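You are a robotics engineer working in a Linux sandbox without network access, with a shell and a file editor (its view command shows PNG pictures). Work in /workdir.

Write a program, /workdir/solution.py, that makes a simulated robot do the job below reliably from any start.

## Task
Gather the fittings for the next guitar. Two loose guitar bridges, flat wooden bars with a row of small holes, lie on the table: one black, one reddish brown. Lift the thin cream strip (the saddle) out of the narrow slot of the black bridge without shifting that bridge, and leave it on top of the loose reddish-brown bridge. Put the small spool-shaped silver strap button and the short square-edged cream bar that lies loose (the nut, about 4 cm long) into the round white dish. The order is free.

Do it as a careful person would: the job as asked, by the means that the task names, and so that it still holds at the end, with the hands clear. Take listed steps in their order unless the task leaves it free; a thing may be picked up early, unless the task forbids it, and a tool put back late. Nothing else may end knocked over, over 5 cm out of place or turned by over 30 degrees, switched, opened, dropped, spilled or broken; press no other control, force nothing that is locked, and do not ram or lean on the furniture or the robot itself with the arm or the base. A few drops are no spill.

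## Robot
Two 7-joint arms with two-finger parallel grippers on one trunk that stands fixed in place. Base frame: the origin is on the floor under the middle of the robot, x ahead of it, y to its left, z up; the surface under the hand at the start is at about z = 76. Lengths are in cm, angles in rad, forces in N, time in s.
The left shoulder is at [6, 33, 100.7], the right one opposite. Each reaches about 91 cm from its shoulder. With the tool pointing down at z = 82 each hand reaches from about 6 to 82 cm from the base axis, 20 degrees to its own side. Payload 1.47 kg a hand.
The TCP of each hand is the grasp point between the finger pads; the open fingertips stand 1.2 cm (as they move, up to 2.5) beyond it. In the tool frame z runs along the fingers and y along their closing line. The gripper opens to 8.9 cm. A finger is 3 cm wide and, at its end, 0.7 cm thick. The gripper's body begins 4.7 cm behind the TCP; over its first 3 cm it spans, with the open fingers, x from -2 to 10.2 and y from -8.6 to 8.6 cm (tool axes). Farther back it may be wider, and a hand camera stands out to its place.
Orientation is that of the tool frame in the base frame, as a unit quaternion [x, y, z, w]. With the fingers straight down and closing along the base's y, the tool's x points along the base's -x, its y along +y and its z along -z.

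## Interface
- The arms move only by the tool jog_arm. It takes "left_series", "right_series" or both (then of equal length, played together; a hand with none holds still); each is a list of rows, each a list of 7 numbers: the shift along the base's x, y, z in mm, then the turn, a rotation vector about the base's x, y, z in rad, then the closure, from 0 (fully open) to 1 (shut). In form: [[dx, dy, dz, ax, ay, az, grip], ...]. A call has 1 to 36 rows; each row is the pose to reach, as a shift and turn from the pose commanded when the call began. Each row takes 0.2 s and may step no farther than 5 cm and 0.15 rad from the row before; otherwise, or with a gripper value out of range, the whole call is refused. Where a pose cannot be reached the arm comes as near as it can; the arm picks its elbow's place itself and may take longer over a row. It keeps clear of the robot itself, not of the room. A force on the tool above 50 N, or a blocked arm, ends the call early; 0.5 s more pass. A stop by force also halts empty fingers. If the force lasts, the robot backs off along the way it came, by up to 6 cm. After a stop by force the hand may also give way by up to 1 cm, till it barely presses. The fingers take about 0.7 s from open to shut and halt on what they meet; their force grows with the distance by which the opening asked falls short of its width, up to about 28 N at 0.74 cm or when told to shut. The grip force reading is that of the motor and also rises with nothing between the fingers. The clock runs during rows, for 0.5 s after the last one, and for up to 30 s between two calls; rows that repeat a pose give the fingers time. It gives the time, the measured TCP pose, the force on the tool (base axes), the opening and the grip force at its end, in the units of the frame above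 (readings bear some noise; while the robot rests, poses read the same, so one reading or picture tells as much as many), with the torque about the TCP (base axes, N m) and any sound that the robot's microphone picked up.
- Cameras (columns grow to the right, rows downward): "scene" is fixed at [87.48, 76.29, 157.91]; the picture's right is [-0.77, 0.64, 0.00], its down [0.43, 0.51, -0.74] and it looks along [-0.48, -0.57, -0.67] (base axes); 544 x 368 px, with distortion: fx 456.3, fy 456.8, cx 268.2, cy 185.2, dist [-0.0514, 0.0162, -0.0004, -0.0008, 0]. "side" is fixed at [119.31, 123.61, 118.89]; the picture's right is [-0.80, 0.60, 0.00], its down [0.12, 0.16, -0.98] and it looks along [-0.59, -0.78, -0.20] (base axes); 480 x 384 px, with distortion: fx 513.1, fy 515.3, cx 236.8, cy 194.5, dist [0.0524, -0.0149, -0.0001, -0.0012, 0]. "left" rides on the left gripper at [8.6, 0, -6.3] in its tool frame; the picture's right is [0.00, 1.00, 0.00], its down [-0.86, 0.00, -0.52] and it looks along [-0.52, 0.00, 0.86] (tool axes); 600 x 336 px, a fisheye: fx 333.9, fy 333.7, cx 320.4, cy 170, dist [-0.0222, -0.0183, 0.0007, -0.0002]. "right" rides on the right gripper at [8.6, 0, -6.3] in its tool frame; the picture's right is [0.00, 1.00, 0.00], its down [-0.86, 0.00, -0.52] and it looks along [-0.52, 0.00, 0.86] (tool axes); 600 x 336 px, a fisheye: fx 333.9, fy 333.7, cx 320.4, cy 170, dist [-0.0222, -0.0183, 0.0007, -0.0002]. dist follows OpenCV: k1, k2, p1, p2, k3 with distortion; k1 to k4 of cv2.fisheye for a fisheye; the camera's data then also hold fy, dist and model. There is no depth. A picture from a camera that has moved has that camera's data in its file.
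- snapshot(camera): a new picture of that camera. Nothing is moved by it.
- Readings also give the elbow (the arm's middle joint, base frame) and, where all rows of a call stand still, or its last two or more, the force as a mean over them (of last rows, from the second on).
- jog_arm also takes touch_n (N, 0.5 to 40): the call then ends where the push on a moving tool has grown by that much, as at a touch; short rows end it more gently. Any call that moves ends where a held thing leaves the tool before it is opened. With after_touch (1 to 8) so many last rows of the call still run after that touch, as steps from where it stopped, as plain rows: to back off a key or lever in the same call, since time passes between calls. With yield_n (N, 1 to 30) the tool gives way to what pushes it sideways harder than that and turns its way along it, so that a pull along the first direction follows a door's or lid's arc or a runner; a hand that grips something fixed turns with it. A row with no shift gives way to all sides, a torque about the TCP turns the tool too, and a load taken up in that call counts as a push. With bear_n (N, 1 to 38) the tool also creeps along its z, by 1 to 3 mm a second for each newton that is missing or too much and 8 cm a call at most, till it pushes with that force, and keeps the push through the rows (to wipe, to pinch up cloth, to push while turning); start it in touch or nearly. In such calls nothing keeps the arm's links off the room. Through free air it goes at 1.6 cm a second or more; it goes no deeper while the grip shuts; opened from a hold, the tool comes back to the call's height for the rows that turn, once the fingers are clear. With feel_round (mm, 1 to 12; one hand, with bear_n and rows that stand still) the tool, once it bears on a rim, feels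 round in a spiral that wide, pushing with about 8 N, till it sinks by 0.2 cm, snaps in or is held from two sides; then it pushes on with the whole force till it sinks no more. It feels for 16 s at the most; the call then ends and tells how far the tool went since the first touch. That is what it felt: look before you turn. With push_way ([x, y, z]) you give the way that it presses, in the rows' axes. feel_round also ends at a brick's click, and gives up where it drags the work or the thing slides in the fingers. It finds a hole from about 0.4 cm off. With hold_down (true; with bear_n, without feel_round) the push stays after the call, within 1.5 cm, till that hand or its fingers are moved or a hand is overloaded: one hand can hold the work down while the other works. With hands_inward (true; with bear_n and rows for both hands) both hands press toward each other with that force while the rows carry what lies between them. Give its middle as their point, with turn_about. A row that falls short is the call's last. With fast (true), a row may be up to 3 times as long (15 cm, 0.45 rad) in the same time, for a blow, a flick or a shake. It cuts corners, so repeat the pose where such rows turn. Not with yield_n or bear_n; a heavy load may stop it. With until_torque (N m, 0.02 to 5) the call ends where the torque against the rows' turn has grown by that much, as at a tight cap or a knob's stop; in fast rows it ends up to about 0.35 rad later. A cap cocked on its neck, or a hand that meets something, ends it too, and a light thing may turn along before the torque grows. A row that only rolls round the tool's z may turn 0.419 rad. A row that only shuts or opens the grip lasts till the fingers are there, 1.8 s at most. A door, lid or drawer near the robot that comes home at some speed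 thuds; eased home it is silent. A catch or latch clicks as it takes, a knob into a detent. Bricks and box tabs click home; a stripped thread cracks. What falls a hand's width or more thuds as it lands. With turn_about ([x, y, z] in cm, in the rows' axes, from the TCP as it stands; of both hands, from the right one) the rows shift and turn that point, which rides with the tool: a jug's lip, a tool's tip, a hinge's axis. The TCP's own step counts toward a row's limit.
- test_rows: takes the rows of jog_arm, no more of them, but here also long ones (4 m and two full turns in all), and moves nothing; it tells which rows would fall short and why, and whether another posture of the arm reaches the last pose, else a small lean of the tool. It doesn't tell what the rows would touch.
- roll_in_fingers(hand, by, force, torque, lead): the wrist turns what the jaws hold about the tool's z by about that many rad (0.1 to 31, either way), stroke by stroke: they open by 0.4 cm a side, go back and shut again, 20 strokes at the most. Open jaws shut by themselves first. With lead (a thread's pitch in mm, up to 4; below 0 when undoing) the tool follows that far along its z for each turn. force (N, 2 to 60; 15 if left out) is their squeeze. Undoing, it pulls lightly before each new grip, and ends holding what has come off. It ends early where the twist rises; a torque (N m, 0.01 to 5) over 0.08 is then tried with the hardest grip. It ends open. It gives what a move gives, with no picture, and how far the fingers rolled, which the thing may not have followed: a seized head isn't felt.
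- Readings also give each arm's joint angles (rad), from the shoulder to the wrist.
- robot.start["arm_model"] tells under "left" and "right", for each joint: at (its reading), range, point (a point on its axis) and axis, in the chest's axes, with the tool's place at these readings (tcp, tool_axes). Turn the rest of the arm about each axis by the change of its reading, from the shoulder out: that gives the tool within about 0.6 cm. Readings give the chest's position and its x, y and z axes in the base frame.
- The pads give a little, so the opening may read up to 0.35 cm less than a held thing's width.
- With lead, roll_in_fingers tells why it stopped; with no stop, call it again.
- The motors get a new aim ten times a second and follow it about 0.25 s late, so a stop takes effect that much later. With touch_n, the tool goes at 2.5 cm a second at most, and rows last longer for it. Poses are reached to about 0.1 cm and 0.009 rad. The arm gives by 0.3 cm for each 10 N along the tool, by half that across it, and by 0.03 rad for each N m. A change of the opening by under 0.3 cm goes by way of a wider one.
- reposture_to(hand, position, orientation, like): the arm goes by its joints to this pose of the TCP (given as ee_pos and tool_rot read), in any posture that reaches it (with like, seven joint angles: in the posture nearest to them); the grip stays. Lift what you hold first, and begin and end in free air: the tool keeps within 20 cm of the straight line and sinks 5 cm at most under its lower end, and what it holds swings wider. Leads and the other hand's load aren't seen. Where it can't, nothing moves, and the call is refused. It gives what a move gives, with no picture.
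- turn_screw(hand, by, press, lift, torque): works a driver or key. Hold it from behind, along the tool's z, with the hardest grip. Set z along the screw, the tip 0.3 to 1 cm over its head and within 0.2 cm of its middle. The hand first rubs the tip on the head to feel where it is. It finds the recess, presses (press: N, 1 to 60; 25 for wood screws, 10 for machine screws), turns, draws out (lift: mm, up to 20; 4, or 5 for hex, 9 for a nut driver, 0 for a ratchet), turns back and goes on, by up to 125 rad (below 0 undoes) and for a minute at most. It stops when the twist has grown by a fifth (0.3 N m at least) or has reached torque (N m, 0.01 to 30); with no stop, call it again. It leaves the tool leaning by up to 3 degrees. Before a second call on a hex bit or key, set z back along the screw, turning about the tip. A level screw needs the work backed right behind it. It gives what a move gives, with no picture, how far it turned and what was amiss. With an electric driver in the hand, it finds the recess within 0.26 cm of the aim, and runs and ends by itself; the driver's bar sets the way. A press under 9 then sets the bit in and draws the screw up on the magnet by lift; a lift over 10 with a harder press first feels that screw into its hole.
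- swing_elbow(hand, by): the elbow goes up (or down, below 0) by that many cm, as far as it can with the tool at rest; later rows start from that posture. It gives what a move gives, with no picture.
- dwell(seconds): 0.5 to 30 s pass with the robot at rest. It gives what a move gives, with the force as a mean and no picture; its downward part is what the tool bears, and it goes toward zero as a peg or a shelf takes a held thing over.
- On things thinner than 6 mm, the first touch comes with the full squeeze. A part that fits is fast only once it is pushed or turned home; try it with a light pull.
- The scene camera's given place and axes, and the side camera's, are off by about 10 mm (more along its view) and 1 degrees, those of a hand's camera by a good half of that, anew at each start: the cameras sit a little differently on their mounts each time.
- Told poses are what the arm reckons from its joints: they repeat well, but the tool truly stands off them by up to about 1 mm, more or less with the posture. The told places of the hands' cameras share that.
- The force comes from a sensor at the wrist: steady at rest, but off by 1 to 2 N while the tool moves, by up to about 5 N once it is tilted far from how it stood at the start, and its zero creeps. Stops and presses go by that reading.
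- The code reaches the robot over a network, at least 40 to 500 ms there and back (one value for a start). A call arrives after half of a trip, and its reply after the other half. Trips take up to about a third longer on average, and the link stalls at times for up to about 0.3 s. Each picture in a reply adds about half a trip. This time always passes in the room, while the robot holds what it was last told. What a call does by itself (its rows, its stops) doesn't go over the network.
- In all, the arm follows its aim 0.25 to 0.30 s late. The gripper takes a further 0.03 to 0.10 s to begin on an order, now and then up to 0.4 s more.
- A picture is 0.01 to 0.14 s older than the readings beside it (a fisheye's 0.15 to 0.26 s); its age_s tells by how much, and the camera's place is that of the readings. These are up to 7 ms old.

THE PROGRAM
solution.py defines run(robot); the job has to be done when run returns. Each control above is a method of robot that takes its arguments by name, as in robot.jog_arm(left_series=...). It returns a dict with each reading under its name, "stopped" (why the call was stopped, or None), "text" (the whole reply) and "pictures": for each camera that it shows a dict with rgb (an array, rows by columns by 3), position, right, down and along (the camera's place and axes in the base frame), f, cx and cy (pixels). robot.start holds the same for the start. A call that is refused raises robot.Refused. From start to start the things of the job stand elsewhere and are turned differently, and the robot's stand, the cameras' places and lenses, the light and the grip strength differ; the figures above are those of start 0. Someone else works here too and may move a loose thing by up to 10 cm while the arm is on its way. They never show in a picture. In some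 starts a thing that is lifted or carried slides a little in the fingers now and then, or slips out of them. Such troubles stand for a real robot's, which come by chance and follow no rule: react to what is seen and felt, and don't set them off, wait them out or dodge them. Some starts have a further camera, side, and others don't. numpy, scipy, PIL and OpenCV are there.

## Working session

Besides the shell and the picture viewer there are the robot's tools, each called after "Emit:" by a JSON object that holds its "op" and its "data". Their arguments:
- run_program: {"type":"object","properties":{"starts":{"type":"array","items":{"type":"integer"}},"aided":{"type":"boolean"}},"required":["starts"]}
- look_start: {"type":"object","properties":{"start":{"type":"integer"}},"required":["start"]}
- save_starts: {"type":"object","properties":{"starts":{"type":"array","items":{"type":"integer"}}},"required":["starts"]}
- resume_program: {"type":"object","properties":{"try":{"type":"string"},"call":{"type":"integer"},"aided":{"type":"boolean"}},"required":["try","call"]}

Start 0 reads:
time_s: 0.0
left_ee_pos: [46.21, 65.3, 102.63]
left_tool_rot: [0.0, 1.0, -0.001, 0.0]
left_ft_force: [0.0, 0.0, 0.0]
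left_torque: [0.0, 0.0, 0.0]
left_width: 8.89
left_finger_force: 0.0
left_joint angles: [-0.614, 0.127, -0.068, 1.716, 0.01, 1.299, 2.457]
left_elbow: [13.09, 38.42, 129.08]
right_ee_pos: [42.12, -19.18, 101.94]
right_tool_rot: [0.0, 1.0, 0.0, 0.0]
right_ft_force: [0.0, 0.0, 0.0]
right_torque: [0.0, 0.0, 0.0]
right_width: 8.89
right_finger_force: 0.1
right_joint angles: [1.41, -0.517, -0.86, 2.185, -0.396, 1.328, -2.423]
right_elbow: [8.11, -44.98, 127.91]
chest position: [0.0, -0.0, 100.69]
chest axes: [[1.0, 0.0, 0.0], [0.0, 1.0, 0.0], [0.0, 0.0, 1.0]]
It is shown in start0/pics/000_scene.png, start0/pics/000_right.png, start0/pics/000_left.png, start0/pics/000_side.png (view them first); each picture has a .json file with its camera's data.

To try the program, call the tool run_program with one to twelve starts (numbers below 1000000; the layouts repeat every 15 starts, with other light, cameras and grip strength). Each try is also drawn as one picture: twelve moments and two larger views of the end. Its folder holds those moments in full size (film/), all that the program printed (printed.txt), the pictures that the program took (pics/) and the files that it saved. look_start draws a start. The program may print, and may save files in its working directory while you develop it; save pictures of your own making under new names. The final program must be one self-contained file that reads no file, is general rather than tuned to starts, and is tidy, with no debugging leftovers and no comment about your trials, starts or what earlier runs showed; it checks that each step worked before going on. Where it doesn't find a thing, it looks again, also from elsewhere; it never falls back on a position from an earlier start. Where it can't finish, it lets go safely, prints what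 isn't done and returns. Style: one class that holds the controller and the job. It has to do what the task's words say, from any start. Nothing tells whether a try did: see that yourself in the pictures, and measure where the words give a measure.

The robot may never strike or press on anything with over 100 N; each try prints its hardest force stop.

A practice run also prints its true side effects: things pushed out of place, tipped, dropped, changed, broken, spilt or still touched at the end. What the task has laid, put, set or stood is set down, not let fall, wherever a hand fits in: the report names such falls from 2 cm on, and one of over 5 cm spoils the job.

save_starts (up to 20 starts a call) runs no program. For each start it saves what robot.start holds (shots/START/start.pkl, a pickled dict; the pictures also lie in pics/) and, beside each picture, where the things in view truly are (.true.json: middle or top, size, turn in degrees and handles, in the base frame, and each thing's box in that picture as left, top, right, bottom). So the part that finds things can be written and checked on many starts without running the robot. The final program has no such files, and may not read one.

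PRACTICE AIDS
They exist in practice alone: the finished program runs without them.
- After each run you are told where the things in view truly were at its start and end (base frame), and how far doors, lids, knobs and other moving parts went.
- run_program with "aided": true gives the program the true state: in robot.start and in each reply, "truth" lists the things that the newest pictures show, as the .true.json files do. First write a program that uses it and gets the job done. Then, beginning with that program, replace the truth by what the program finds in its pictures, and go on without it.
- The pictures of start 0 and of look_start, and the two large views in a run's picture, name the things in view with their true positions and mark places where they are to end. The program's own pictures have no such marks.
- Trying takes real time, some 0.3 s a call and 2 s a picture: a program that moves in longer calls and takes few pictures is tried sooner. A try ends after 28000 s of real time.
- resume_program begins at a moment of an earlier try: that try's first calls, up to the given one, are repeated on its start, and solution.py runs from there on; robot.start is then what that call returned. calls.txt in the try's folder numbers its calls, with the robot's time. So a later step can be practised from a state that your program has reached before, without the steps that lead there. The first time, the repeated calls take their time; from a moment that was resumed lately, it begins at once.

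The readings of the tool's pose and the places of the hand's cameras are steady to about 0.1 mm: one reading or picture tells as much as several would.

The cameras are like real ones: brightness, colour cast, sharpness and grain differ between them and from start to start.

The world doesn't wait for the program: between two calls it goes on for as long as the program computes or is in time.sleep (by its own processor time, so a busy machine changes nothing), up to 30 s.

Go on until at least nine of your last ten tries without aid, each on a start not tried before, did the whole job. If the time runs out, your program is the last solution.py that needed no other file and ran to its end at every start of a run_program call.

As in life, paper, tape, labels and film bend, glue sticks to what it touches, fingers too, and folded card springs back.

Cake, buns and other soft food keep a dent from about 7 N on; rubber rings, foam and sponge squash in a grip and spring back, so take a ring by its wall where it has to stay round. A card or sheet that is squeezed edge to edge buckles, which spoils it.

```bash
cd /workdir; ls -laR . | head -50; cat start0/pics/*.json | head -150; nproc; free -g; python3 -c "import cv2, scipy, numpy, sys; print(cv2.__version__, scipy.__version__, numpy.__version__, sys.version)"; pip list 2>/dev/null
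```

```text
.:
total 16
drwxr-xr-x  4 agent agent 4096 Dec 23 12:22 .
drwxr-xr-x 22 root  root  4096 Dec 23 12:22 ..
drwxr-xr-x  2 agent agent 4096 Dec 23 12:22 pics
drwxr-xr-x  3 agent agent 4096 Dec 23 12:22 start0

./pics:
total 8
drwxr-xr-x 2 agent agent 4096 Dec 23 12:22 .
drwxr-xr-x 4 agent agent 4096 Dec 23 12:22 ..

./start0:
total 12
drwxr-xr-x 3 agent agent 4096 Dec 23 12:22 .
drwxr-xr-x 4 agent agent 4096 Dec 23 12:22 ..
drwxr-xr-x 2 agent agent 4096 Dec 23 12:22 pics

./start0/pics:
total 1144
drwxr-xr-x 2 agent agent   4096 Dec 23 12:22 .
drwxr-xr-x 3 agent agent   4096 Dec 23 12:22 ..
-rw-r--r-- 1 agent agent    273 Jan  1  1970 000_left.json
-rw-r--r-- 1 agent agent 300664 Jan  1  1970 000_left.png
-rw-r--r-- 1 agent agent    273 Jan  1  1970 000_right.json
-rw-r--r-- 1 agent agent 263392 Jan  1  1970 000_right.png
-rw-r--r-- 1 agent agent    274 Jan  1  1970 000_scene.json
-rw-r--r-- 1 agent agent 325040 Jan  1  1970 000_scene.png
-rw-r--r-- 1 agent agent    277 Jan  1  1970 000_side.json
-rw-r--r-- 1 agent agent 247257 Jan  1  1970 000_side.png
{"position": [37.59, 65.23, 109.07], "right": [0.0019, 1.0, -0.0026], "down": [0.8556, -0.0003, 0.5177], "along": [0.5177, -0.0032, -0.8556], "f": 333.9, "cx": 320.4, "cy": 170.0, "fy": 333.7, "dist": [-0.0222, -0.0183, 0.0007, -0.0002], "model": "fisheye", "age_s": 0.223}{"position": [33.53, -19.18, 108.27], "right": [0.0016, 1.0, -0.001], "down": [0.8554, -0.0008, 0.5181], "along": [0.5181, -0.0016, -0.8554], "f": 333.9, "cx": 320.4, "cy": 170.0, "fy": 333.7, "dist": [-0.0222, -0.0183, 0.0007, -0.0002], "model": "fisheye", "age_s": 0.197}{"position": [87.48, 76.29, 157.91], "right": [-0.7657, 0.6432, 0.0], "down": [0.4314, 0.5136, -0.7417], "along": [-0.477, -0.5679, -0.6708], "f": 456.3, "cx": 268.2, "cy": 185.2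, "fy": 456.8, "dist": [-0.0514, 0.0162, -0.0004, -0.0008, 0], "model": "radial", "age_s": 0.02}{"position": [119.31, 123.61, 118.89], "right": [-0.798, 0.6027, 0.0], "down": [0.1208, 0.1599, -0.9797], "along": [-0.5905, -0.7818, -0.2004], "f": 513.1, "cx": 236.8, "cy": 194.5, "fy": 515.3, "dist": [0.0524, -0.0149, -0.0001, -0.0012, 0], "model": "radial", "age_s": 0.044}2
               total        used        free      shared  buff/cache   available
Mem:               3           0           3           0           0           3
Swap:              0           0           0
4.12.0 1.16.1 2.3.5 3.13.15 (main, Aug  5 2026, 12:25:43) [GCC 15.3.0]
```

View /workdir/start0/pics/000_scene.png

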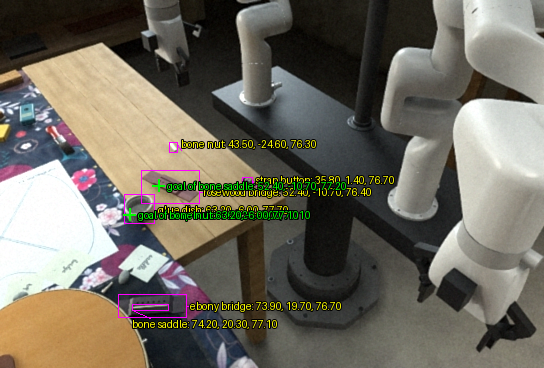

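View /workdir/start0/pics/000_right.png

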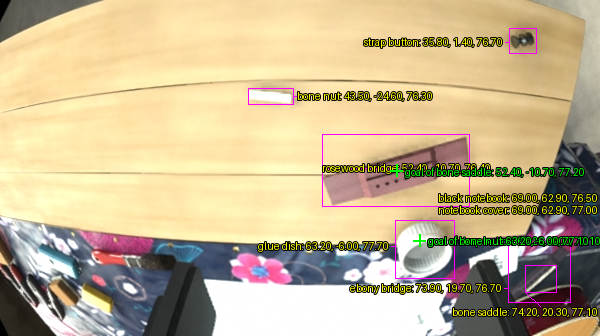

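View /workdir/start0/pics/000_left.png

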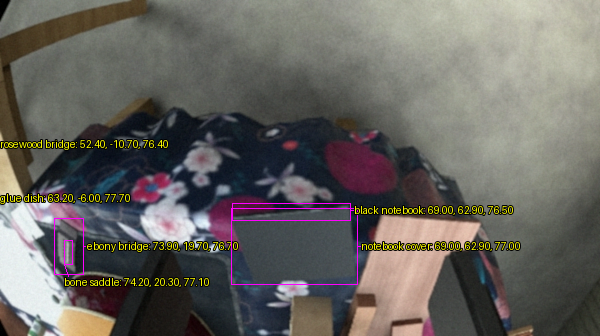

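View /workdir/start0/pics/000_side.png

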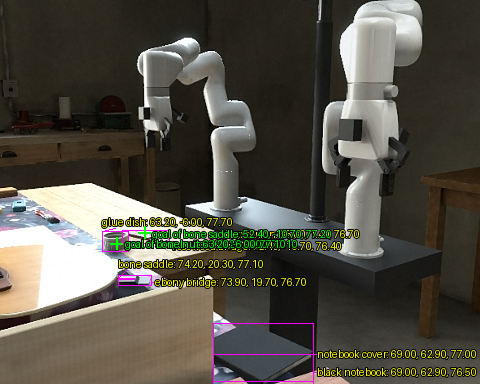

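Emit:
{"op": "save_starts", "data": {"starts": [0,1,2,3,4,5,6,7,8,9,10,11,12,13,14,15,16,17,18,19]}}

```text
shots/0: start.pkl, pics/000_scene.true.json, pics/000_right.true.json, pics/000_left.true.json, pics/000_side.true.json
shots/1: start.pkl, pics/000_scene.true.json, pics/000_right.true.json, pics/000_left.true.json, pics/000_side.true.json
shots/2: start.pkl, pics/000_scene.true.json, pics/000_right.true.json, pics/000_left.true.json, pics/000_side.true.json
shots/3: start.pkl, pics/000_scene.true.json, pics/000_right.true.json, pics/000_left.true.json, pics/000_side.true.json
shots/4: start.pkl, pics/000_scene.true.json, pics/000_right.true.json, pics/000_left.true.json, pics/000_side.true.json
shots/5: start.pkl, pics/000_scene.true.json, pics/000_right.true.json, pics/000_left.true.json, pics/000_side.true.json
shots/6: start.pkl, pics/000_scene.true.json, pics/000_right.true.json, pics/000_left.true.json, pics/000_side.true.json
shots/7: start.pkl, pics/000_scene.true.json, pics/000_right.true.json, pics/000_left.true.json, pics/000_side.true.json
shots/8: start.pkl, pics/000_scene.true.json, pics/000_right.true.json, pics/000_left.true.json, pics/000_side.true.json
shots/9: start.pkl, pics/000_scene.true.json, pics/000_right.true.json, pics/000_left.true.json, pics/000_side.true.json
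shots/10: start.pkl, pics/000_scene.true.json, pics/000_right.true.json, pics/000_left.true.json, pics/000_side.true.json
shots/11: start.pkl, pics/000_scene.true.json, pics/000_right.true.json, pics/000_left.true.json, pics/000_side.true.json
shots/12: start.pkl, pics/000_scene.true.json, pics/000_right.true.json, pics/000_left.true.json, pics/000_side.true.json
shots/13: start.pkl, pics/000_scene.true.json, pics/000_right.true.json, pics/000_left.true.json, pics/000_side.true.json
shots/14: start.pkl, pics/000_scene.true.json, pics/000_right.true.json, pics/000_left.true.json, pics/000_side.true.json
shots/15: start.pkl, pics/000_scene.true.json, pics/000_right.true.json, pics/000_left.true.json, pics/000_side.true.json
shots/16: start.pkl, pics/000_scene.true.json, pics/000_right.true.json, pics/000_left.true.json, pics/000_side.true.json
shots/17: start.pkl, pics/000_scene.true.json, pics/000_right.true.json, pics/000_left.true.json, pics/000_side.true.json
shots/18: start.pkl, pics/000_scene.true.json, pics/000_right.true.json, pics/000_left.true.json, pics/000_side.true.json
shots/19: start.pkl, pics/000_scene.true.json, pics/000_right.true.json, pics/000_left.true.json, pics/000_side.true.json
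```

```bash
cd /workdir; ls shots/0 shots/0/pics shots/1/pics; cat shots/0/pics/000_right.true.json; echo; cat shots/0/pics/000_scene.true.json; echo; python3 -c "
import pickle
d=pickle.load(open('shots/0/start.pkl','rb'))
for k,v in d.items():
    if k=='pictures':
        for c,p in v.items(): print(c,{a:(b if a!='rgb' else b.shape) for a,b in p.items()})
    else: print(k,repr(v))
"
```

```text
shots/0:
pics
start.pkl

shots/0/pics:
000_left.json
000_left.png
000_left.true.json
000_right.json
000_right.png
000_right.true.json
000_scene.json
000_scene.png
000_scene.true.json
000_side.json
000_side.png
000_side.true.json

shots/1/pics:
000_left.json
000_left.png
000_left.true.json
000_right.json
000_right.png
000_right.true.json
000_scene.json
000_scene.png
000_scene.true.json
000_side.json
000_side.png
000_side.true.json
{"time_s": 0.0, "things": [{"name": "bone saddle", "centre": [74.2, 20.3, 77.1], "size": [7.2, 0.3, 0.9], "yaw": -33.0, "tilt": 0, "foot_top_z": [76.6, 77.5], "box": [525, 265, 556, 292]}, {"name": "rosewood bridge", "centre": [52.4, -10.7, 76.4], "size": [17.0, 4.0, 0.9], "yaw": 109.0, "tilt": 0, "foot_top_z": [76.0, 76.9], "box": [322, 134, 469, 206]}, {"name": "strap button", "centre": [35.8, 1.4, 76.7], "size": [2.3, 1.5, 1.5], "yaw": 110.0, "tilt": 0, "foot_top_z": [76.0, 77.5], "box": [509, 28, 536, 53]}, {"name": "glue dish", "centre": [63.2, -6.0, 77.7], "size": [7.0, 6.8, 3.5], "yaw": 69.0, "tilt": 0, "foot_top_z": [76.0, 79.5], "box": [395, 220, 454, 278]}, {"name": "bone nut", "centre": [43.5, -24.6, 76.3], "size": [4.3, 0.9, 0.6], "yaw": -98.0, "tilt": 0, "foot_top_z": [76.0, 76.6], "box": [248, 88, 293, 104]}, {"name": "ebony bridge", "centre": [73.9, 19.7, 76.7], "size": [14.0, 4.0, 0.9], "yaw": -33.0, "tilt": 0, "foot_top_z": [76.2, 77.1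], "box": [508, 243, 570, 302]}, {"name": "notebook cover", "centre": [69.0, 62.9, 77.0], "handles": [[62.8, 62.0, 77.0]], "moves": "turns", "axis": [-0.14, 0.99, 0.0], "pivot": [75.2, 63.8, 77.0], "now": -0.0, "shut_open": [0.0, 170.0], "box": [632, 206, 675, 259]}, {"name": "black notebook", "centre": [69.0, 62.9, 76.5], "size": [12.5, 15.0, 0.9], "yaw": 8.0, "tilt": 0, "foot_top_z": [76.0, 76.9], "box": [630, 204, 674, 258]}]}
{"time_s": 0.0, "things": [{"name": "bone saddle", "centre": [74.2, 20.3, 77.1], "size": [7.2, 0.3, 0.9], "yaw": -33.0, "tilt": 0, "foot_top_z": [76.6, 77.5], "box": [132, 304, 168, 310]}, {"name": "rosewood bridge", "centre": [52.4, -10.7, 76.4], "size": [17.0, 4.0, 0.9], "yaw": 109.0, "tilt": 0, "foot_top_z": [76.0, 76.9], "box": [141, 170, 199, 203]}, {"name": "strap button", "centre": [35.8, 1.4, 76.7], "size": [2.3, 1.5, 1.5], "yaw": 110.0, "tilt": 0, "foot_top_z": [76.0, 77.5], "box": [242, 177, 252, 185]}, {"name": "glue dish", "centre": [63.2, -6.0, 77.7], "size": [7.0, 6.8, 3.5], "yaw": 69.0, "tilt": 0, "foot_top_z": [76.0, 79.5], "box": [124, 194, 154, 223]}, {"name": "bone nut", "centre": [43.5, -24.6, 76.3], "size": [4.3, 0.9, 0.6], "yaw": -98.0, "tilt": 0, "foot_top_z": [76.0, 76.6], "box": [169, 142, 177, 152]}, {"name": "ebony bridge", "centre": [73.9, 19.7, 76.7], "size": [14.0, 4.0, 0.9], "yaw": -33.0, "tilt": 0, "foot_top_z": [76.2, 77.1], "box": [118, 294, 186, 317]}, {"name": "notebook cover", "centre": [69.0, 62.9, 77.0], "handles": [[62.8, 62.0, 77.0]], "moves": "turns", "axis": [-0.14, 0.99, 0.0], "pivot": [75.2, 63.8, 77.0], "now": -0.0, "shut_open": [0.0, 170.0]}, {"name": "black notebook", "centre": [69.0, 62.9, 76.5], "size": [12.5, 15.0, 0.9], "yaw": 8.0, "tilt": 0, "foot_top_z": [76.0, 76.9]}]}
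stopped None
text 'time_s: 0.0\nleft_ee_pos: [46.21, 65.3, 102.63]\nleft_tool_rot: [0.0, 1.0, -0.001, 0.0]\nleft_ft_force: [0.0, 0.0, 0.0]\nleft_torque: [0.0, 0.0, 0.0]\nleft_width: 8.89\nleft_finger_force: 0.0\nleft_joint angles: [-0.614, 0.127, -0.068, 1.716, 0.01, 1.299, 2.457]\nleft_elbow: [13.09, 38.42, 129.08]\nright_ee_pos: [42.12, -19.18, 101.94]\nright_tool_rot: [0.0, 1.0, 0.0, 0.0]\nright_ft_force: [0.0, 0.0, 0.0]\nright_torque: [0.0, 0.0, 0.0]\nright_width: 8.89\nright_finger_force: 0.1\nright_joint angles: [1.41, -0.517, -0.86, 2.185, -0.396, 1.328, -2.423]\nright_elbow: [8.11, -44.98, 127.91]\nchest position: [0.0, -0.0, 100.69]\nchest axes: [[1.0, 0.0, 0.0], [0.0, 1.0, 0.0], [0.0, 0.0, 1.0]]'
time_s 0.0
left_ee_pos [46.21, 65.3, 102.63]
left_tool_rot [0.0, 1.0, -0.001, 0.0]
left_ft_force [0.0, 0.0, 0.0]
left_torque [0.0, 0.0, 0.0]
left_width 8.89
left_finger_force 0.0
left_joint angles [-0.614, 0.127, -0.068, 1.716, 0.01, 1.299, 2.457]
left_elbow [13.09, 38.42, 129.08]
right_ee_pos [42.12, -19.18, 101.94]
right_tool_rot [0.0, 1.0, 0.0, 0.0]
right_ft_force [0.0, 0.0, 0.0]
right_torque [0.0, 0.0, 0.0]
right_width 8.89
right_finger_force 0.1
right_joint angles [1.41, -0.517, -0.86, 2.185, -0.396, 1.328, -2.423]
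right_elbow [8.11, -44.98, 127.91]
chest position [0.0, -0.0, 100.69]
chest axes [[1.0, 0.0, 0.0], [0.0, 1.0, 0.0], [0.0, 0.0, 1.0]]
scene {'position': array([ 87.48,  76.29, 157.91]), 'right': array([-0.7657,  0.6432,  0.    ]), 'down': array([ 0.4314,  0.5136, -0.7417]), 'along': array([-0.477 , -0.5679, -0.6708]), 'f': 456.3, 'cx': 268.2, 'cy': 185.2, 'fy': 456.8, 'dist': array([-0.0514,  0.0162, -0.0004, -0.0008,  0.    ]), 'model': 'radial', 'age_s': 0.02, 'rgb': (368, 544, 3)}
right {'position': array([ 33.53, -19.18, 108.27]), 'right': array([ 0.0016,  1.    , -0.001 ]), 'down': array([ 8.554e-01, -8.000e-04,  5.181e-01]), 'along': array([ 0.5181, -0.0016, -0.8554]), 'f': 333.9, 'cx': 320.4, 'cy': 170.0, 'fy': 333.7, 'dist': array([-0.0222, -0.0183,  0.0007, -0.0002]), 'model': 'fisheye', 'age_s': 0.197, 'rgb': (336, 600, 3)}
left {'position': array([ 37.59,  65.23, 109.07]), 'right': array([ 0.0019,  1.    , -0.0026]), 'down': array([ 8.556e-01, -3.000e-04,  5.177e-01]), 'along': array([ 0.5177, -0.0032, -0.8556]), 'f': 333.9, 'cx': 320.4, 'cy': 170.0, 'fy': 333.7, 'dist': array([-0.0222, -0.0183,  0.0007, -0.0002]), 'model': 'fisheye', 'age_s': 0.223, 'rgb': (336, 600, 3)}
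side {'position': array([119.31, 123.61, 118.89]), 'right': array([-0.798 ,  0.6027,  0.    ]), 'down': array([ 0.1208,  0.1599, -0.9797]), 'along': array([-0.5905, -0.7818, -0.2004]), 'f': 513.1, 'cx': 236.8, 'cy': 194.5, 'fy': 515.3, 'dist': array([ 0.0524, -0.0149, -0.0001, -0.0012,  0.    ]), 'model': 'radial', 'age_s': 0.044, 'rgb': (384, 480, 3)}
arm_model {'left': {'at': [-0.61401, 0.12811, -0.06772, 1.71636, 0.01012, 1.298, 2.45777], 'range': [[-3.05433, 3.05433], [-2.02458, 2.05949], [-3.05433, 3.05433], [-0.05236, 3.15905], [-3.05433, 3.05433], [-1.65806, 3.10669], [-3.05433, 3.05433]], 'point': [[6.0, 33.0, 0.0], [6.0, 33.0, 0.0], [9.06, 35.16, 29.06], [13.1, 38.44, 28.39], [40.34, 60.53, 26.61], [40.34, 60.53, 26.61], [46.23, 65.32, 16.9]], 'axis': [[0.0, 0.0, -1.0], [-0.5761, 0.8174, 0.0], [-0.1044, -0.0736, -0.9918], [-0.6296, 0.7768, 0.0086], [-0.7466, -0.6081, 0.2699], [-0.6318, 0.7752, -0.001], [-0.0002, 0.0012, 1.0]], 'slides': [False, False, False, False, False, False, False], 'tcp': [46.23, 65.31, 1.92], 'tool_axes': [[-1.0, 0.0, -0.0002], [0.0, 1.0, -0.0012], [0.0002, -0.0012, -1.0]]}, 'right': {'at': [1.41092, -0.51592, -0.8608, 2.18602, -0.39602, 1.32854, -2.42269], 'range': [[-3.05433, 3.05433], [-2.02458, 2.05949], [-3.05433, 3.05433], [-0.05236, 3.15905], [-3.05433, 3.05433], [-1.65806, 3.10669], [-3.05433, 3.05433]], 'point': [[6.0, -33.0, 0.0], [6.0, -33.0, 0.0], [3.7, -47.27, 25.49], [8.1, -44.97, 27.17], [36.38, -24.18, 25.92], [36.38, -24.18, 25.92], [42.1, -19.17, 16.22]], 'axis': [[0.0, 0.0, 1.0], [-0.9873, 0.1592, 0.0], [-0.0785, -0.4871, 0.8698], [-0.5386, 0.755, 0.3741], [0.7304, 0.6397, -0.2393], [-0.6589, 0.7522, -0.0005], [0.0007, 0.0, -1.0]], 'slides': [False, False, False, False, False, False, False], 'tcp': [42.11, -19.17, 1.25],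 'tool_axes': [[-1.0, -0.0006, -0.0007], [-0.0006, 1.0, 0.0], [0.0007, 0.0, -1.0]]}}
```

```bash
cd /workdir; cat > dev_list.py <<'E'
import pickle,json,glob,sys
for s in range(20):
    d=pickle.load(open(f'shots/{s}/start.pkl','rb'))
    T={}
    seen={}
    for f in sorted(glob.glob(f'shots/{s}/pics/*.true.json')):
        for t in json.load(open(f))['things']:
            T[t['name']]=t
            if 'box' in t: seen.setdefault(t['name'],[]).append(f.split('_')[-1].split('.')[0])
    print('==',s,list(d['pictures']),d['left_ee_pos'],d['right_ee_pos'],d['left_tool_rot'],d['right_tool_rot'],d['chest position'], d['pictures']['scene']['position'])
    for n in sorted(T):
        t=T[n]
        if 'notebook cover' in n: continue
        print('   ',n,t.get('centre'),t.get('size'),t.get('yaw'),t.get('tilt'),t.get('foot_top_z'),seen.get(n))
E
python3 dev_list.py
python3 - <<'E'
from PIL import Image
import os
os.chdir('/workdir')
for cam,(w,h),cols in (('scene',(544,368),3),('right',(600,336),3),('left',(600,336),3)):
    for part,rng in enumerate((range(0,9),range(9,18))):
        M=Image.new('RGB',(w*cols,h*3))
        for i,s in enumerate(rng):
            M.paste(Image.open(f'shots/{s}/pics/000_{cam}.png').resize((w,h)),((i%cols)*w,(i//cols)*h))
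        M.save(f'pics/m_{cam}{part}.png')
E
```

```text
== 0 ['scene', 'right', 'left', 'side'] [46.21, 65.3, 102.63] [42.12, -19.18, 101.94] [0.0, 1.0, -0.001, 0.0] [0.0, 1.0, 0.0, 0.0] [0.0, -0.0, 100.69] [ 87.48  76.29 157.91]
    black notebook [69.0, 62.9, 76.5] [12.5, 15.0, 0.9] 8.0 0 [76.0, 76.9] ['left', 'right', 'side']
    bone nut [43.5, -24.6, 76.3] [4.3, 0.9, 0.6] -98.0 0 [76.0, 76.6] ['right', 'scene']
    bone saddle [74.2, 20.3, 77.1] [7.2, 0.3, 0.9] -33.0 0 [76.6, 77.5] ['left', 'right', 'scene', 'side']
    ebony bridge [73.9, 19.7, 76.7] [14.0, 4.0, 0.9] -33.0 0 [76.2, 77.1] ['left', 'right', 'scene', 'side']
    glue dish [63.2, -6.0, 77.7] [7.0, 6.8, 3.5] 69.0 0 [76.0, 79.5] ['left', 'right', 'scene', 'side']
    rosewood bridge [52.4, -10.7, 76.4] [17.0, 4.0, 0.9] 109.0 0 [76.0, 76.9] ['left', 'right', 'scene', 'side']
    strap button [35.8, 1.4, 76.7] [2.3, 1.5, 1.5] 110.0 0 [76.0, 77.5] ['right', 'scene', 'side']
== 1 ['scene', 'right', 'left', 'side'] [45.34, 9.31, 103.67] [37.28, -27.46, 111.41] [0.0, 1.0, 0.0, 0.0] [0.001, 1.0, 0.0, 0.0] [0.0, -0.0, 100.72] [ 95.26   7.52 162.46]
    bone nut [32.1, -0.5, 76.3] [4.3, 0.9, 0.6] 138.0 0 [76.0, 76.6] ['left', 'right', 'scene', 'side']
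    bone saddle [69.2, 10.3, 77.1] [7.2, 0.3, 0.9] -33.0 0 [76.6, 77.5] ['left', 'right', 'scene', 'side']
    bridge pin [79.8, 1.2, 76.6] [2.9, 0.7, 0.8] 12.0 30 [76.1, 77.1] ['left', 'scene', 'scene', 'side', 'side']
    ebony bridge [68.9, 9.7, 76.7] [14.0, 4.0, 0.9] -33.0 0 [76.2, 77.1] ['left', 'right', 'scene', 'side']
    glue dish [46.1, -25.8, 77.7] [7.0, 6.8, 3.5] 178.0 0 [76.0, 79.5] ['left', 'right', 'scene', 'side']
    paper note [64.8, -1.7, 76.2] None None None None ['left', 'right', 'scene', 'side']
    pebble [76.8, 1.9, 76.9] [2.1, 2.0, 1.4] 0.0 0 [76.2, 77.6] ['left', 'left', 'right', 'scene', 'scene', 'side', 'side']
    rosewood bridge [35.8, -19.1, 76.4] [17.0, 4.0, 0.9] -112.0 0 [76.0, 76.9] ['left', 'right', 'scene', 'side']
    strap button [38.4, -2.6, 76.7] [2.3, 1.5, 1.5] 70.0 0 [76.0, 77.5] ['left', 'right', 'scene', 'side']
== 2 ['scene', 'right', 'left', 'side'] [38.68, 56.18, 108.91] [38.96, -24.89, 107.78] [0.0, 1.0, 0.001, 0.0] [-0.001, 1.0, 0.0, 0.0] [0.01, -0.0, 100.7] [ -6.5  -35.09 159.46]
    black notebook [64.0, 62.9, 76.5] [12.5, 15.0, 0.9] 8.0 0 [76.0, 76.9] ['left', 'right', 'scene']
    bone nut [48.0, -27.5, 76.3] [4.3, 0.9, 0.6] -103.0 0 [76.0, 76.6] ['left', 'right', 'scene', 'side']
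    bone saddle [69.2, 20.3, 77.1] [7.2, 0.3, 0.9] -33.0 0 [76.6, 77.5] ['left', 'right', 'scene', 'side']
    ebony bridge [68.9, 19.7, 76.7] [14.0, 4.0, 0.9] -33.0 0 [76.2, 77.1] ['left', 'right', 'scene', 'side']
    glue dish [33.5, -24.8, 77.7] [7.0, 6.8, 3.5] -174.0 0 [76.0, 79.5] ['right', 'scene', 'side']
    rosewood bridge [39.3, 8.5, 76.4] [17.0, 4.0, 0.9] 166.0 0 [76.0, 76.9] ['left', 'right', 'scene', 'side']
    strap button [40.9, -7.4, 76.7] [2.3, 1.5, 1.5] 60.0 0 [76.0, 77.5] ['left', 'right', 'scene', 'side']
== 3 ['scene', 'right', 'left', 'side'] [40.16, 53.92, 107.68] [37.71, -26.92, 108.64] [0.001, 1.0, 0.0, 0.001] [0.0, 1.0, 0.0, 0.001] [0.0, 0.0, 100.7] [ 57.58  82.97 151.36]
    black notebook [69.0, 57.9, 76.5] [12.5, 15.0, 0.9] 8.0 0 [76.0, 76.9] ['left', 'right', 'side']
    bone nut [60.7, -18.8, 76.3] [4.3, 0.9, 0.6] 59.0 0 [76.0, 76.6] ['left', 'right', 'scene', 'side']
    bone saddle [74.2, 15.3, 77.1] [7.2, 0.3, 0.9] -33.0 0 [76.6, 77.5] ['left', 'right', 'scene', 'side']
    ebony bridge [73.9, 14.7, 76.7] [14.0, 4.0, 0.9] -33.0 0 [76.2, 77.1] ['left', 'right', 'scene', 'side']
    glue dish [55.0, -27.3, 77.7] [7.0, 6.8, 3.5] 33.0 0 [76.0, 79.5] ['left', 'right', 'scene', 'side']
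    rosewood bridge [50.6, 2.9, 76.4] [17.0, 4.0, 0.9] 16.0 0 [76.0, 76.9] ['left', 'right', 'scene', 'side']
    strap button [42.0, -29.0, 76.7] [2.3, 1.5, 1.5] -100.0 0 [76.0, 77.5] ['right', 'scene', 'side']
== 4 ['scene', 'right', 'left', 'side'] [45.31, 66.48, 105.59] [36.59, -13.97, 109.74] [-0.001, 1.0, 0.0, 0.0] [0.0, 1.0, 0.0, 0.0] [0.0, 0.01, 100.71] [ 76.27  82.94 164.88]
    black notebook [69.0, 62.9, 76.5] [12.5, 15.0, 0.9] 8.0 0 [76.0, 76.9] ['left', 'right']
    bone nut [46.7, -30.9, 76.3] [4.3, 0.9, 0.6] 49.0 0 [76.0, 76.6] ['right', 'scene', 'side']
    bone saddle [74.2, 20.3, 77.1] [7.2, 0.3, 0.9] -33.0 0 [76.6, 77.5] ['left', 'right', 'scene', 'side']
    ebony bridge [73.9, 19.7, 76.7] [14.0, 4.0, 0.9] -33.0 0 [76.2, 77.1] ['left', 'right', 'scene', 'side']
    glue dish [54.4, 2.3, 77.7] [7.0, 6.8, 3.5] -15.0 0 [76.0, 79.5] ['left', 'right', 'scene', 'side']
    rosewood bridge [55.0, 9.9, 76.4] [17.0, 4.0, 0.9] -180.0 0 [76.0, 76.9] ['left', 'right', 'scene', 'side']
    strap button [61.4, -14.9, 76.7] [2.3, 1.5, 1.5] -126.0 0 [76.0, 77.5] ['left', 'right', 'scene', 'side']
== 5 ['scene', 'right', 'left', 'side'] [38.27, 8.36, 111.59] [39.13, -24.75, 109.02] [-0.001, 1.0, 0.0, 0.0] [0.0, 1.0, 0.0, 0.001] [-0.01, -0.01, 100.71] [100.21 -30.23 159.76]
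    bone nut [55.3, -33.2, 76.3] [4.3, 0.9, 0.6] 29.0 0 [76.0, 76.6] ['left', 'right', 'scene', 'side']
    bone saddle [69.2, 15.3, 77.1] [7.2, 0.3, 0.9] -33.0 0 [76.6, 77.5] ['left', 'right', 'scene', 'side']
    ebony bridge [68.9, 14.7, 76.7] [14.0, 4.0, 0.9] -33.0 0 [76.2, 77.1] ['left', 'right', 'scene', 'side']
    glue dish [42.1, -25.6, 77.7] [7.0, 6.8, 3.5] 15.0 0 [76.0, 79.5] ['left', 'right', 'scene', 'side']
    paper note [64.8, 3.3, 76.2] None None None None ['left', 'right', 'scene', 'side']
    rosewood bridge [43.2, -2.6, 76.4] [17.0, 4.0, 0.9] -109.0 0 [76.0, 76.9] ['left', 'right', 'scene', 'side']
    strap button [30.1, -14.7, 76.7] [2.3, 1.5, 1.5] 167.0 0 [76.0, 77.5] ['left', 'right', 'scene', 'side']
== 6 ['scene', 'right', 'left', 'side'] [39.68, 23.88, 108.62] [44.44, -12.98, 102.95] [-0.001, 1.0, 0.0, 0.002] [0.0, 1.0, 0.0, 0.0] [0.01, -0.01, 100.7] [101.22  15.57 161.26]
    bone nut [40.0, -8.7, 76.3] [4.3, 0.9, 0.6] -31.0 0 [76.0, 76.6] ['left', 'right', 'scene', 'side']
    bone saddle [74.2, 20.3, 77.1] [7.2, 0.3, 0.9] -33.0 0 [76.6, 77.5] ['left', 'right', 'scene', 'side']
    ebony bridge [73.9, 19.7, 76.7] [14.0, 4.0, 0.9] -33.0 0 [76.2, 77.1] ['left', 'right', 'scene', 'side']
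    glue dish [57.8, -12.1, 77.7] [7.0, 6.8, 3.5] -139.0 0 [76.0, 79.5] ['left', 'right', 'scene', 'side']
    paper note [69.8, 8.3, 76.2] None None None None ['left', 'right', 'scene', 'side']
    rosewood bridge [48.6, 5.7, 76.4] [17.0, 4.0, 0.9] -80.0 0 [76.0, 76.9] ['left', 'right', 'scene', 'side']
    strap button [41.5, 8.6, 76.7] [2.3, 1.5, 1.5] 95.0 0 [76.0, 77.5] ['left', 'right', 'scene', 'side']
== 7 ['scene', 'right', 'left', 'side'] [38.1, 56.97, 109.83] [38.23, -26.13, 111.59] [0.0, 1.0, 0.0, 0.001] [0.001, 1.0, 0.0, 0.001] [-0.02, 0.0, 100.7] [102.03  10.08 171.  ]
    black notebook [64.0, 57.9, 76.5] [12.5, 15.0, 0.9] 8.0 0 [76.0, 76.9] ['left', 'right', 'scene', 'side']
    bone nut [42.9, -7.7, 76.3] [4.3, 0.9, 0.6] -142.0 0 [76.0, 76.6] ['left', 'right', 'scene', 'side']
    bone saddle [69.2, 15.3, 77.1] [7.2, 0.3, 0.9] -33.0 0 [76.6, 77.5] ['left', 'right', 'scene', 'side']
    ebony bridge [68.9, 14.7, 76.7] [14.0, 4.0, 0.9] -33.0 0 [76.2, 77.1] ['left', 'right', 'scene', 'side']
    glue dish [58.4, -34.0, 77.7] [7.0, 6.8, 3.5] -20.0 0 [76.0, 79.5] ['left', 'right', 'scene', 'side']
    rosewood bridge [47.4, 3.6, 76.4] [17.0, 4.0, 0.9] -2.0 0 [76.0, 76.9] ['left', 'right', 'scene', 'side']
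    strap button [50.0, -6.5, 76.7] [2.3, 1.5, 1.5] -28.0 0 [76.0, 77.5] ['left', 'right', 'scene', 'side']
== 8 ['scene', 'right', 'left', 'side'] [49.74, 8.99, 107.7] [39.05, -24.8, 111.12] [0.0, 1.0, 0.0, 0.0] [0.0, 1.0, 0.001, 0.0] [0.01, -0.01, 100.69] [ 95.95 -21.43 163.43]
    bone nut [50.1, -6.5, 76.3] [4.3, 0.9, 0.6] 41.0 0 [76.0, 76.6] ['left', 'right', 'scene', 'side']
    bone saddle [69.2, 15.3, 77.1] [7.2, 0.3, 0.9] -33.0 0 [76.6, 77.5] ['left', 'right', 'scene', 'side']
    bridge pin [79.8, 6.2, 76.6] [2.9, 0.7, 0.8] 12.0 30 [76.1, 77.1] ['left', 'scene', 'scene', 'side', 'side']
    ebony bridge [68.9, 14.7, 76.7] [14.0, 4.0, 0.9] -33.0 0 [76.2, 77.1] ['left', 'right', 'scene', 'side']
    glue dish [53.0, -28.5, 77.7] [7.0, 6.8, 3.5] -87.0 0 [76.0, 79.5] ['left', 'right', 'scene', 'side']
    paper note [64.8, 3.3, 76.2] None None None None ['left', 'right', 'scene', 'side']
    pebble [76.8, 6.9, 76.9] [2.1, 2.0, 1.4] 0.0 0 [76.2, 77.6] ['left', 'left', 'right', 'scene', 'scene', 'side', 'side']
    rosewood bridge [52.8, -16.6, 76.4] [17.0, 4.0, 0.9] -159.0 0 [76.0, 76.9] ['left', 'right', 'scene', 'side']
    strap button [45.4, -24.1, 76.7] [2.3, 1.5, 1.5] -143.0 0 [76.0, 77.5] ['left', 'right', 'scene', 'side']
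== 9 ['scene', 'right', 'left', 'side'] [48.82, 61.81, 102.92] [42.88, -32.89, 103.06] [0.0, 1.0, 0.0, 0.0] [0.001, 1.0, 0.0, 0.0] [-0.01, -0.0, 100.7] [ 12.84  58.02 168.67]
    black notebook [69.0, 62.9, 76.5] [12.5, 15.0, 0.9] 8.0 0 [76.0, 76.9] ['left', 'right', 'side']
    bone nut [33.5, -16.9, 76.3] [4.3, 0.9, 0.6] 78.0 0 [76.0, 76.6] ['right', 'scene', 'side']
    bone saddle [74.2, 20.3, 77.1] [7.2, 0.3, 0.9] -33.0 0 [76.6, 77.5] ['left', 'right', 'scene', 'side']
    ebony bridge [73.9, 19.7, 76.7] [14.0, 4.0, 0.9] -33.0 0 [76.2, 77.1] ['left', 'right', 'scene', 'side']
    glue brush [68.5, -49.0, 76.8] [16.5, 3.0, 1.6] 92.0 0 [76.0, 77.6] ['right', 'scene']
    glue dish [46.4, -25.3, 77.7] [7.0, 6.8, 3.5] 23.0 0 [76.0, 79.5] ['right', 'scene', 'side']
    rosewood bridge [48.1, -2.6, 76.4] [17.0, 4.0, 0.9] -9.0 0 [76.0, 76.9] ['left', 'right', 'scene', 'side']
    strap button [50.3, -15.8, 76.7] [2.3, 1.5, 1.5] 26.0 0 [76.0, 77.5] ['right', 'scene', 'side']
== 10 ['scene', 'right', 'left', 'side'] [41.04, 52.39, 110.74] [38.73, -25.32, 108.19] [0.001, 1.0, 0.0, -0.001] [-0.002, 1.0, -0.002, 0.002] [0.01, 0.01, 100.69] [ -7.43 -34.28 151.24]
    black notebook [64.0, 52.9, 76.5] [12.5, 15.0, 0.9] 8.0 0 [76.0, 76.9] ['left', 'right', 'scene']
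    bone nut [41.6, -15.7, 76.3] [4.3, 0.9, 0.6] -158.0 0 [76.0, 76.6] ['left', 'right', 'scene', 'side']
    bone saddle [69.2, 10.3, 77.1] [7.2, 0.3, 0.9] -33.0 0 [76.6, 77.5] ['left', 'right', 'scene', 'side']
    ebony bridge [68.9, 9.7, 76.7] [14.0, 4.0, 0.9] -33.0 0 [76.2, 77.1] ['left', 'right', 'scene', 'side']
    glue dish [50.2, -23.6, 77.7] [7.0, 6.8, 3.5] -57.0 0 [76.0, 79.5] ['left', 'right', 'scene', 'side']
    rosewood bridge [43.7, -2.9, 76.4] [17.0, 4.0, 0.9] -17.0 0 [76.0, 76.9] ['left', 'right', 'scene', 'side']
    strap button [40.9, -29.3, 76.7] [2.3, 1.5, 1.5] -110.0 0 [76.0, 77.5] ['left', 'right', 'scene', 'side']
== 11 ['scene', 'right', 'left', 'side'] [40.27, 53.67, 106.38] [57.25, -32.31, 101.52] [0.0, 1.0, 0.0, 0.0] [0.0, 1.0, 0.0, 0.0] [0.0, -0.02, 100.71] [  1.79 -45.46 156.01]
    beeswax block [77.0, -64.0, 77.0] [7.0, 4.5, 2.0] 60.0 0 [76.0, 78.0] ['left', 'right']
    black notebook [64.0, 62.9, 76.5] [12.5, 15.0, 0.9] 8.0 0 [76.0, 76.9] ['left', 'scene', 'side']
    bone nut [48.4, -33.5, 76.3] [4.3, 0.9, 0.6] -11.0 0 [76.0, 76.6] ['left', 'right', 'scene', 'side']
    bone saddle [69.2, 20.3, 77.1] [7.2, 0.3, 0.9] -33.0 0 [76.6, 77.5] ['left', 'right', 'scene', 'side']
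    ebony bridge [68.9, 19.7, 76.7] [14.0, 4.0, 0.9] -33.0 0 [76.2, 77.1] ['left', 'right', 'scene', 'side']
    glue brush [63.5, -49.0, 76.8] [16.5, 3.0, 1.6] 92.0 0 [76.0, 77.6] ['left', 'right', 'scene', 'side']
    glue dish [43.7, -25.1, 77.7] [7.0, 6.8, 3.5] 75.0 0 [76.0, 79.5] ['left', 'right', 'scene', 'side']
    rosewood bridge [50.1, -5.7, 76.4] [17.0, 4.0, 0.9] -62.0 0 [76.0, 76.9] ['left', 'right', 'scene', 'side']
    strap button [30.2, -6.8, 76.7] [2.3, 1.5, 1.5] -118.0 0 [76.0, 77.5] ['left', 'right', 'scene', 'side']
    top bracing plan [87.9, -20.2, 76.0] None None None None ['left', 'right', 'scene', 'side']
== 12 ['scene', 'right', 'left', 'side'] [46.04, 4.8, 110.35] [45.92, -40.24, 101.15] [-0.001, 1.0, 0.001, 0.001] [0.001, 1.0, 0.0, -0.001] [0.01, -0.0, 100.7] [ 99.14  -6.56 164.07]
    bone nut [34.4, -37.7, 76.3] [4.3, 0.9, 0.6] -53.0 0 [76.0, 76.6] ['left', 'right', 'scene', 'side']
    bone saddle [69.2, 10.3, 77.1] [7.2, 0.3, 0.9] -33.0 0 [76.6, 77.5] ['left', 'right', 'scene', 'side']
    bridge pin [74.0, -0.3, 76.6] [2.9, 0.7, 0.8] 25.0 30 [76.1, 77.1] ['right', 'scene', 'side']
    ebony bridge [68.9, 9.7, 76.7] [14.0, 4.0, 0.9] -33.0 0 [76.2, 77.1] ['left', 'right', 'scene', 'side']
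    glue brush [63.5, -59.0, 76.8] [16.5, 3.0, 1.6] 92.0 0 [76.0, 77.6] ['left', 'right', 'scene', 'side']
    glue dish [54.4, -28.5, 77.7] [7.0, 6.8, 3.5] -68.0 0 [76.0, 79.5] ['left', 'right', 'scene', 'side']
    paper note [64.8, -1.7, 76.2] None None None None ['left', 'right', 'scene', 'side']
    pebble [70.1, -0.3, 76.9] [3.6, 2.2, 1.4] 50.0 0 [76.2, 77.6] ['left', 'right', 'scene', 'side']
    rosewood bridge [31.6, -6.6, 76.4] [17.0, 4.0, 0.9] -76.0 0 [76.0, 76.9] ['left', 'right', 'scene', 'side']
    strap button [46.6, -11.0, 76.7] [2.3, 1.5, 1.5] -128.0 0 [76.0, 77.5] ['left', 'right', 'scene', 'side']
== 13 ['scene', 'right', 'left', 'side'] [45.69, 65.92, 110.21] [43.06, -17.0, 103.92] [0.001, 1.0, -0.001, 0.0] [0.001, 1.0, 0.001, 0.0] [-0.0, 0.01, 100.7] [ 92.7   99.97 180.91]
    black notebook [64.0, 62.9, 76.5] [12.5, 15.0, 0.9] 8.0 0 [76.0, 76.9] ['left', 'right', 'side']
    bone nut [38.0, -5.6, 76.3] [4.3, 0.9, 0.6] 167.0 0 [76.0, 76.6] ['left', 'right', 'scene', 'side']
    bone saddle [69.2, 20.3, 77.1] [7.2, 0.3, 0.9] -33.0 0 [76.6, 77.5] ['left', 'right', 'scene', 'side']
    ebony bridge [68.9, 19.7, 76.7] [14.0, 4.0, 0.9] -33.0 0 [76.2, 77.1] ['left', 'right', 'scene', 'side']
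    glue dish [53.1, -31.2, 77.7] [7.0, 6.8, 3.5] 159.0 0 [76.0, 79.5] ['right', 'scene', 'side']
    paper note [64.8, 8.3, 76.2] None None None None ['left', 'right', 'scene', 'side']
    rosewood bridge [43.8, 1.5, 76.4] [17.0, 4.0, 0.9] -2.0 0 [76.0, 76.9] ['left', 'right', 'scene', 'side']
    strap button [28.4, 1.9, 76.7] [2.3, 1.5, 1.5] -21.0 0 [76.0, 77.5] ['left', 'right', 'scene', 'side']
== 14 ['scene', 'right', 'left', 'side'] [51.26, 8.48, 108.06] [37.89, -26.56, 106.03] [0.0, 1.0, 0.0, 0.0] [0.0, 1.0, 0.0, 0.001] [-0.0, -0.0, 100.7] [100.9   28.44 152.75]
    bone nut [40.3, -30.1, 76.3] [4.3, 0.9, 0.6] -110.0 0 [76.0, 76.6] ['left', 'right', 'scene', 'side']
    bone saddle [69.2, 15.3, 77.1] [7.2, 0.3, 0.9] -33.0 0 [76.6, 77.5] ['left', 'right', 'scene', 'side']
    bridge pin [79.8, 6.2, 76.6] [2.9, 0.7, 0.8] 12.0 30 [76.1, 77.1] ['left', 'scene', 'side', 'side']
    ebony bridge [68.9, 14.7, 76.7] [14.0, 4.0, 0.9] -33.0 0 [76.2, 77.1] ['left', 'right', 'scene', 'side']
    glue dish [30.5, -24.9, 77.7] [7.0, 6.8, 3.5] 55.0 0 [76.0, 79.5] ['left', 'right', 'scene', 'side']
    paper note [64.8, 3.3, 76.2] None None None None ['left', 'right', 'scene', 'side']
    pebble [76.8, 6.9, 76.9] [2.1, 2.0, 1.4] 0.0 0 [76.2, 77.6] ['left', 'left', 'right', 'right', 'scene', 'scene', 'side', 'side']
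    rosewood bridge [53.3, -20.2, 76.4] [17.0, 4.0, 0.9] -146.0 0 [76.0, 76.9] ['left', 'right', 'scene', 'side']
    strap button [45.5, -0.6, 76.7] [2.3, 1.5, 1.5] -109.0 0 [76.0, 77.5] ['left', 'right', 'scene', 'side']
== 15 ['scene', 'right', 'left', 'side'] [46.22, 65.4, 103.05] [35.55, -16.33, 109.96] [0.0, 1.0, 0.001, 0.0] [0.0, 1.0, 0.0, 0.0] [-0.01, 0.0, 100.69] [107.75  17.76 166.38]
    black notebook [69.0, 62.9, 76.5] [12.5, 15.0, 0.9] 8.0 0 [76.0, 76.9] ['left', 'right', 'scene', 'side']
    bone nut [43.5, -24.6, 76.3] [4.3, 0.9, 0.6] -98.0 0 [76.0, 76.6] ['right', 'scene', 'side']
    bone saddle [74.2, 20.3, 77.1] [7.2, 0.3, 0.9] -33.0 0 [76.6, 77.5] ['left', 'right', 'scene', 'side']
    ebony bridge [73.9, 19.7, 76.7] [14.0, 4.0, 0.9] -33.0 0 [76.2, 77.1] ['left', 'right', 'scene', 'side']
    glue dish [63.2, -6.0, 77.7] [7.0, 6.8, 3.5] 69.0 0 [76.0, 79.5] ['left', 'right', 'scene', 'side']
    rosewood bridge [52.4, -10.7, 76.4] [17.0, 4.0, 0.9] 109.0 0 [76.0, 76.9] ['left', 'right', 'scene', 'side']
    strap button [35.8, 1.4, 76.7] [2.3, 1.5, 1.5] 110.0 0 [76.0, 77.5] ['right', 'scene', 'side']
== 16 ['scene', 'right', 'left', 'side'] [39.48, 55.04, 106.75] [40.58, -22.31, 103.75] [-0.001, 1.0, 0.0, 0.001] [0.0, 1.0, 0.0, 0.001] [-0.01, -0.01, 100.7] [ 75.2   64.86 158.35]
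    black notebook [64.0, 52.9, 76.5] [12.5, 15.0, 0.9] 8.0 0 [76.0, 76.9] ['left', 'right', 'side']
    bone nut [32.1, -0.5, 76.3] [4.3, 0.9, 0.6] 138.0 0 [76.0, 76.6] ['left', 'right', 'scene', 'side']
    bone saddle [69.2, 10.3, 77.1] [7.2, 0.3, 0.9] -33.0 0 [76.6, 77.5] ['left', 'right', 'scene', 'side']
    ebony bridge [68.9, 9.7, 76.7] [14.0, 4.0, 0.9] -33.0 0 [76.2, 77.1] ['left', 'right', 'scene', 'side']
    glue dish [46.1, -25.8, 77.7] [7.0, 6.8, 3.5] 178.0 0 [76.0, 79.5] ['left', 'right', 'scene', 'side']
    paper note [64.8, -1.7, 76.2] None None None None ['left', 'right', 'scene', 'side']
    rosewood bridge [35.8, -19.1, 76.4] [17.0, 4.0, 0.9] -112.0 0 [76.0, 76.9] ['left', 'right', 'scene', 'side']
    strap button [38.4, -2.6, 76.7] [2.3, 1.5, 1.5] 70.0 0 [76.0, 77.5] ['left', 'right', 'scene', 'side']
== 17 ['scene', 'right', 'left', 'side'] [43.88, 14.79, 104.3] [37.86, -26.54, 106.12] [-0.001, 1.0, 0.0, 0.0] [-0.001, 1.0, -0.003, 0.001] [-0.01, 0.02, 100.69] [  0.19 -36.62 166.52]
    bone nut [48.0, -27.5, 76.3] [4.3, 0.9, 0.6] -103.0 0 [76.0, 76.6] ['left', 'right', 'scene', 'side']
    bone saddle [69.2, 20.3, 77.1] [7.2, 0.3, 0.9] -33.0 0 [76.6, 77.5] ['left', 'right', 'scene', 'side']
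    bridge pin [74.0, 9.7, 76.6] [2.9, 0.7, 0.8] 25.0 30 [76.1, 77.1] ['left', 'side']
    ebony bridge [68.9, 19.7, 76.7] [14.0, 4.0, 0.9] -33.0 0 [76.2, 77.1] ['left', 'right', 'scene', 'side']
    glue dish [33.5, -24.8, 77.7] [7.0, 6.8, 3.5] -174.0 0 [76.0, 79.5] ['left', 'right', 'scene', 'side']
    paper note [64.8, 8.3, 76.2] None None None None ['left', 'right', 'scene', 'side']
    pebble [76.8, 11.9, 76.9] [2.1, 2.0, 1.4] 0.0 0 [76.2, 77.6] ['left', 'left', 'right', 'scene', 'scene', 'side', 'side']
    rosewood bridge [39.3, 8.5, 76.4] [17.0, 4.0, 0.9] 166.0 0 [76.0, 76.9] ['left', 'right', 'scene', 'side']
    strap button [40.9, -7.4, 76.7] [2.3, 1.5, 1.5] 60.0 0 [76.0, 77.5] ['left', 'right', 'scene', 'side']
== 18 ['scene', 'right', 'left', 'side'] [40.12, 53.97, 107.95] [41.89, -31.29, 103.81] [0.0, 1.0, 0.0, 0.0] [0.001, 1.0, 0.001, 0.0] [-0.01, 0.01, 100.69] [110.73 -25.83 152.27]
    black notebook [69.0, 57.9, 76.5] [12.5, 15.0, 0.9] 8.0 0 [76.0, 76.9] ['left', 'right', 'scene', 'side']
    bone nut [60.7, -18.8, 76.3] [4.3, 0.9, 0.6] 59.0 0 [76.0, 76.6] ['left', 'right', 'scene', 'side']
    bone saddle [74.2, 15.3, 77.1] [7.2, 0.3, 0.9] -33.0 0 [76.6, 77.5] ['left', 'right', 'scene', 'side']
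    ebony bridge [73.9, 14.7, 76.7] [14.0, 4.0, 0.9] -33.0 0 [76.2, 77.1] ['left', 'right', 'scene', 'side']
    glue brush [68.5, -54.0, 76.8] [16.5, 3.0, 1.6] 92.0 0 [76.0, 77.6] ['left', 'right']
    glue dish [55.0, -27.3, 77.7] [7.0, 6.8, 3.5] 33.0 0 [76.0, 79.5] ['left', 'right', 'scene', 'side']
    rosewood bridge [50.6, 2.9, 76.4] [17.0, 4.0, 0.9] 16.0 0 [76.0, 76.9] ['left', 'right', 'scene', 'side']
    strap button [42.0, -29.0, 76.7] [2.3, 1.5, 1.5] -100.0 0 [76.0, 77.5] ['left', 'right', 'scene', 'side']
== 19 ['scene', 'right', 'left', 'side'] [41.86, 19.76, 108.95] [35.58, -16.39, 109.19] [0.0, 1.0, 0.0, 0.0] [0.001, 1.0, -0.002, 0.0] [0.02, -0.02, 100.72] [ 92.71  26.46 166.43]
    bone nut [46.7, -30.9, 76.3] [4.3, 0.9, 0.6] 49.0 0 [76.0, 76.6] ['left', 'right', 'scene', 'side']
    bone saddle [74.2, 20.3, 77.1] [7.2, 0.3, 0.9] -33.0 0 [76.6, 77.5] ['left', 'right', 'scene', 'side']
    ebony bridge [73.9, 19.7, 76.7] [14.0, 4.0, 0.9] -33.0 0 [76.2, 77.1] ['left', 'right', 'scene', 'side']
    glue dish [54.4, 2.3, 77.7] [7.0, 6.8, 3.5] -15.0 0 [76.0, 79.5] ['left', 'right', 'scene', 'side']
    paper note [69.8, 8.3, 76.2] None None None None ['left', 'right', 'scene', 'side']
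    rosewood bridge [55.0, 9.9, 76.4] [17.0, 4.0, 0.9] -180.0 0 [76.0, 76.9] ['left', 'right', 'scene', 'side']
    strap button [61.4, -14.9, 76.7] [2.3, 1.5, 1.5] -126.0 0 [76.0, 77.5] ['left', 'right', 'scene', 'side']
```

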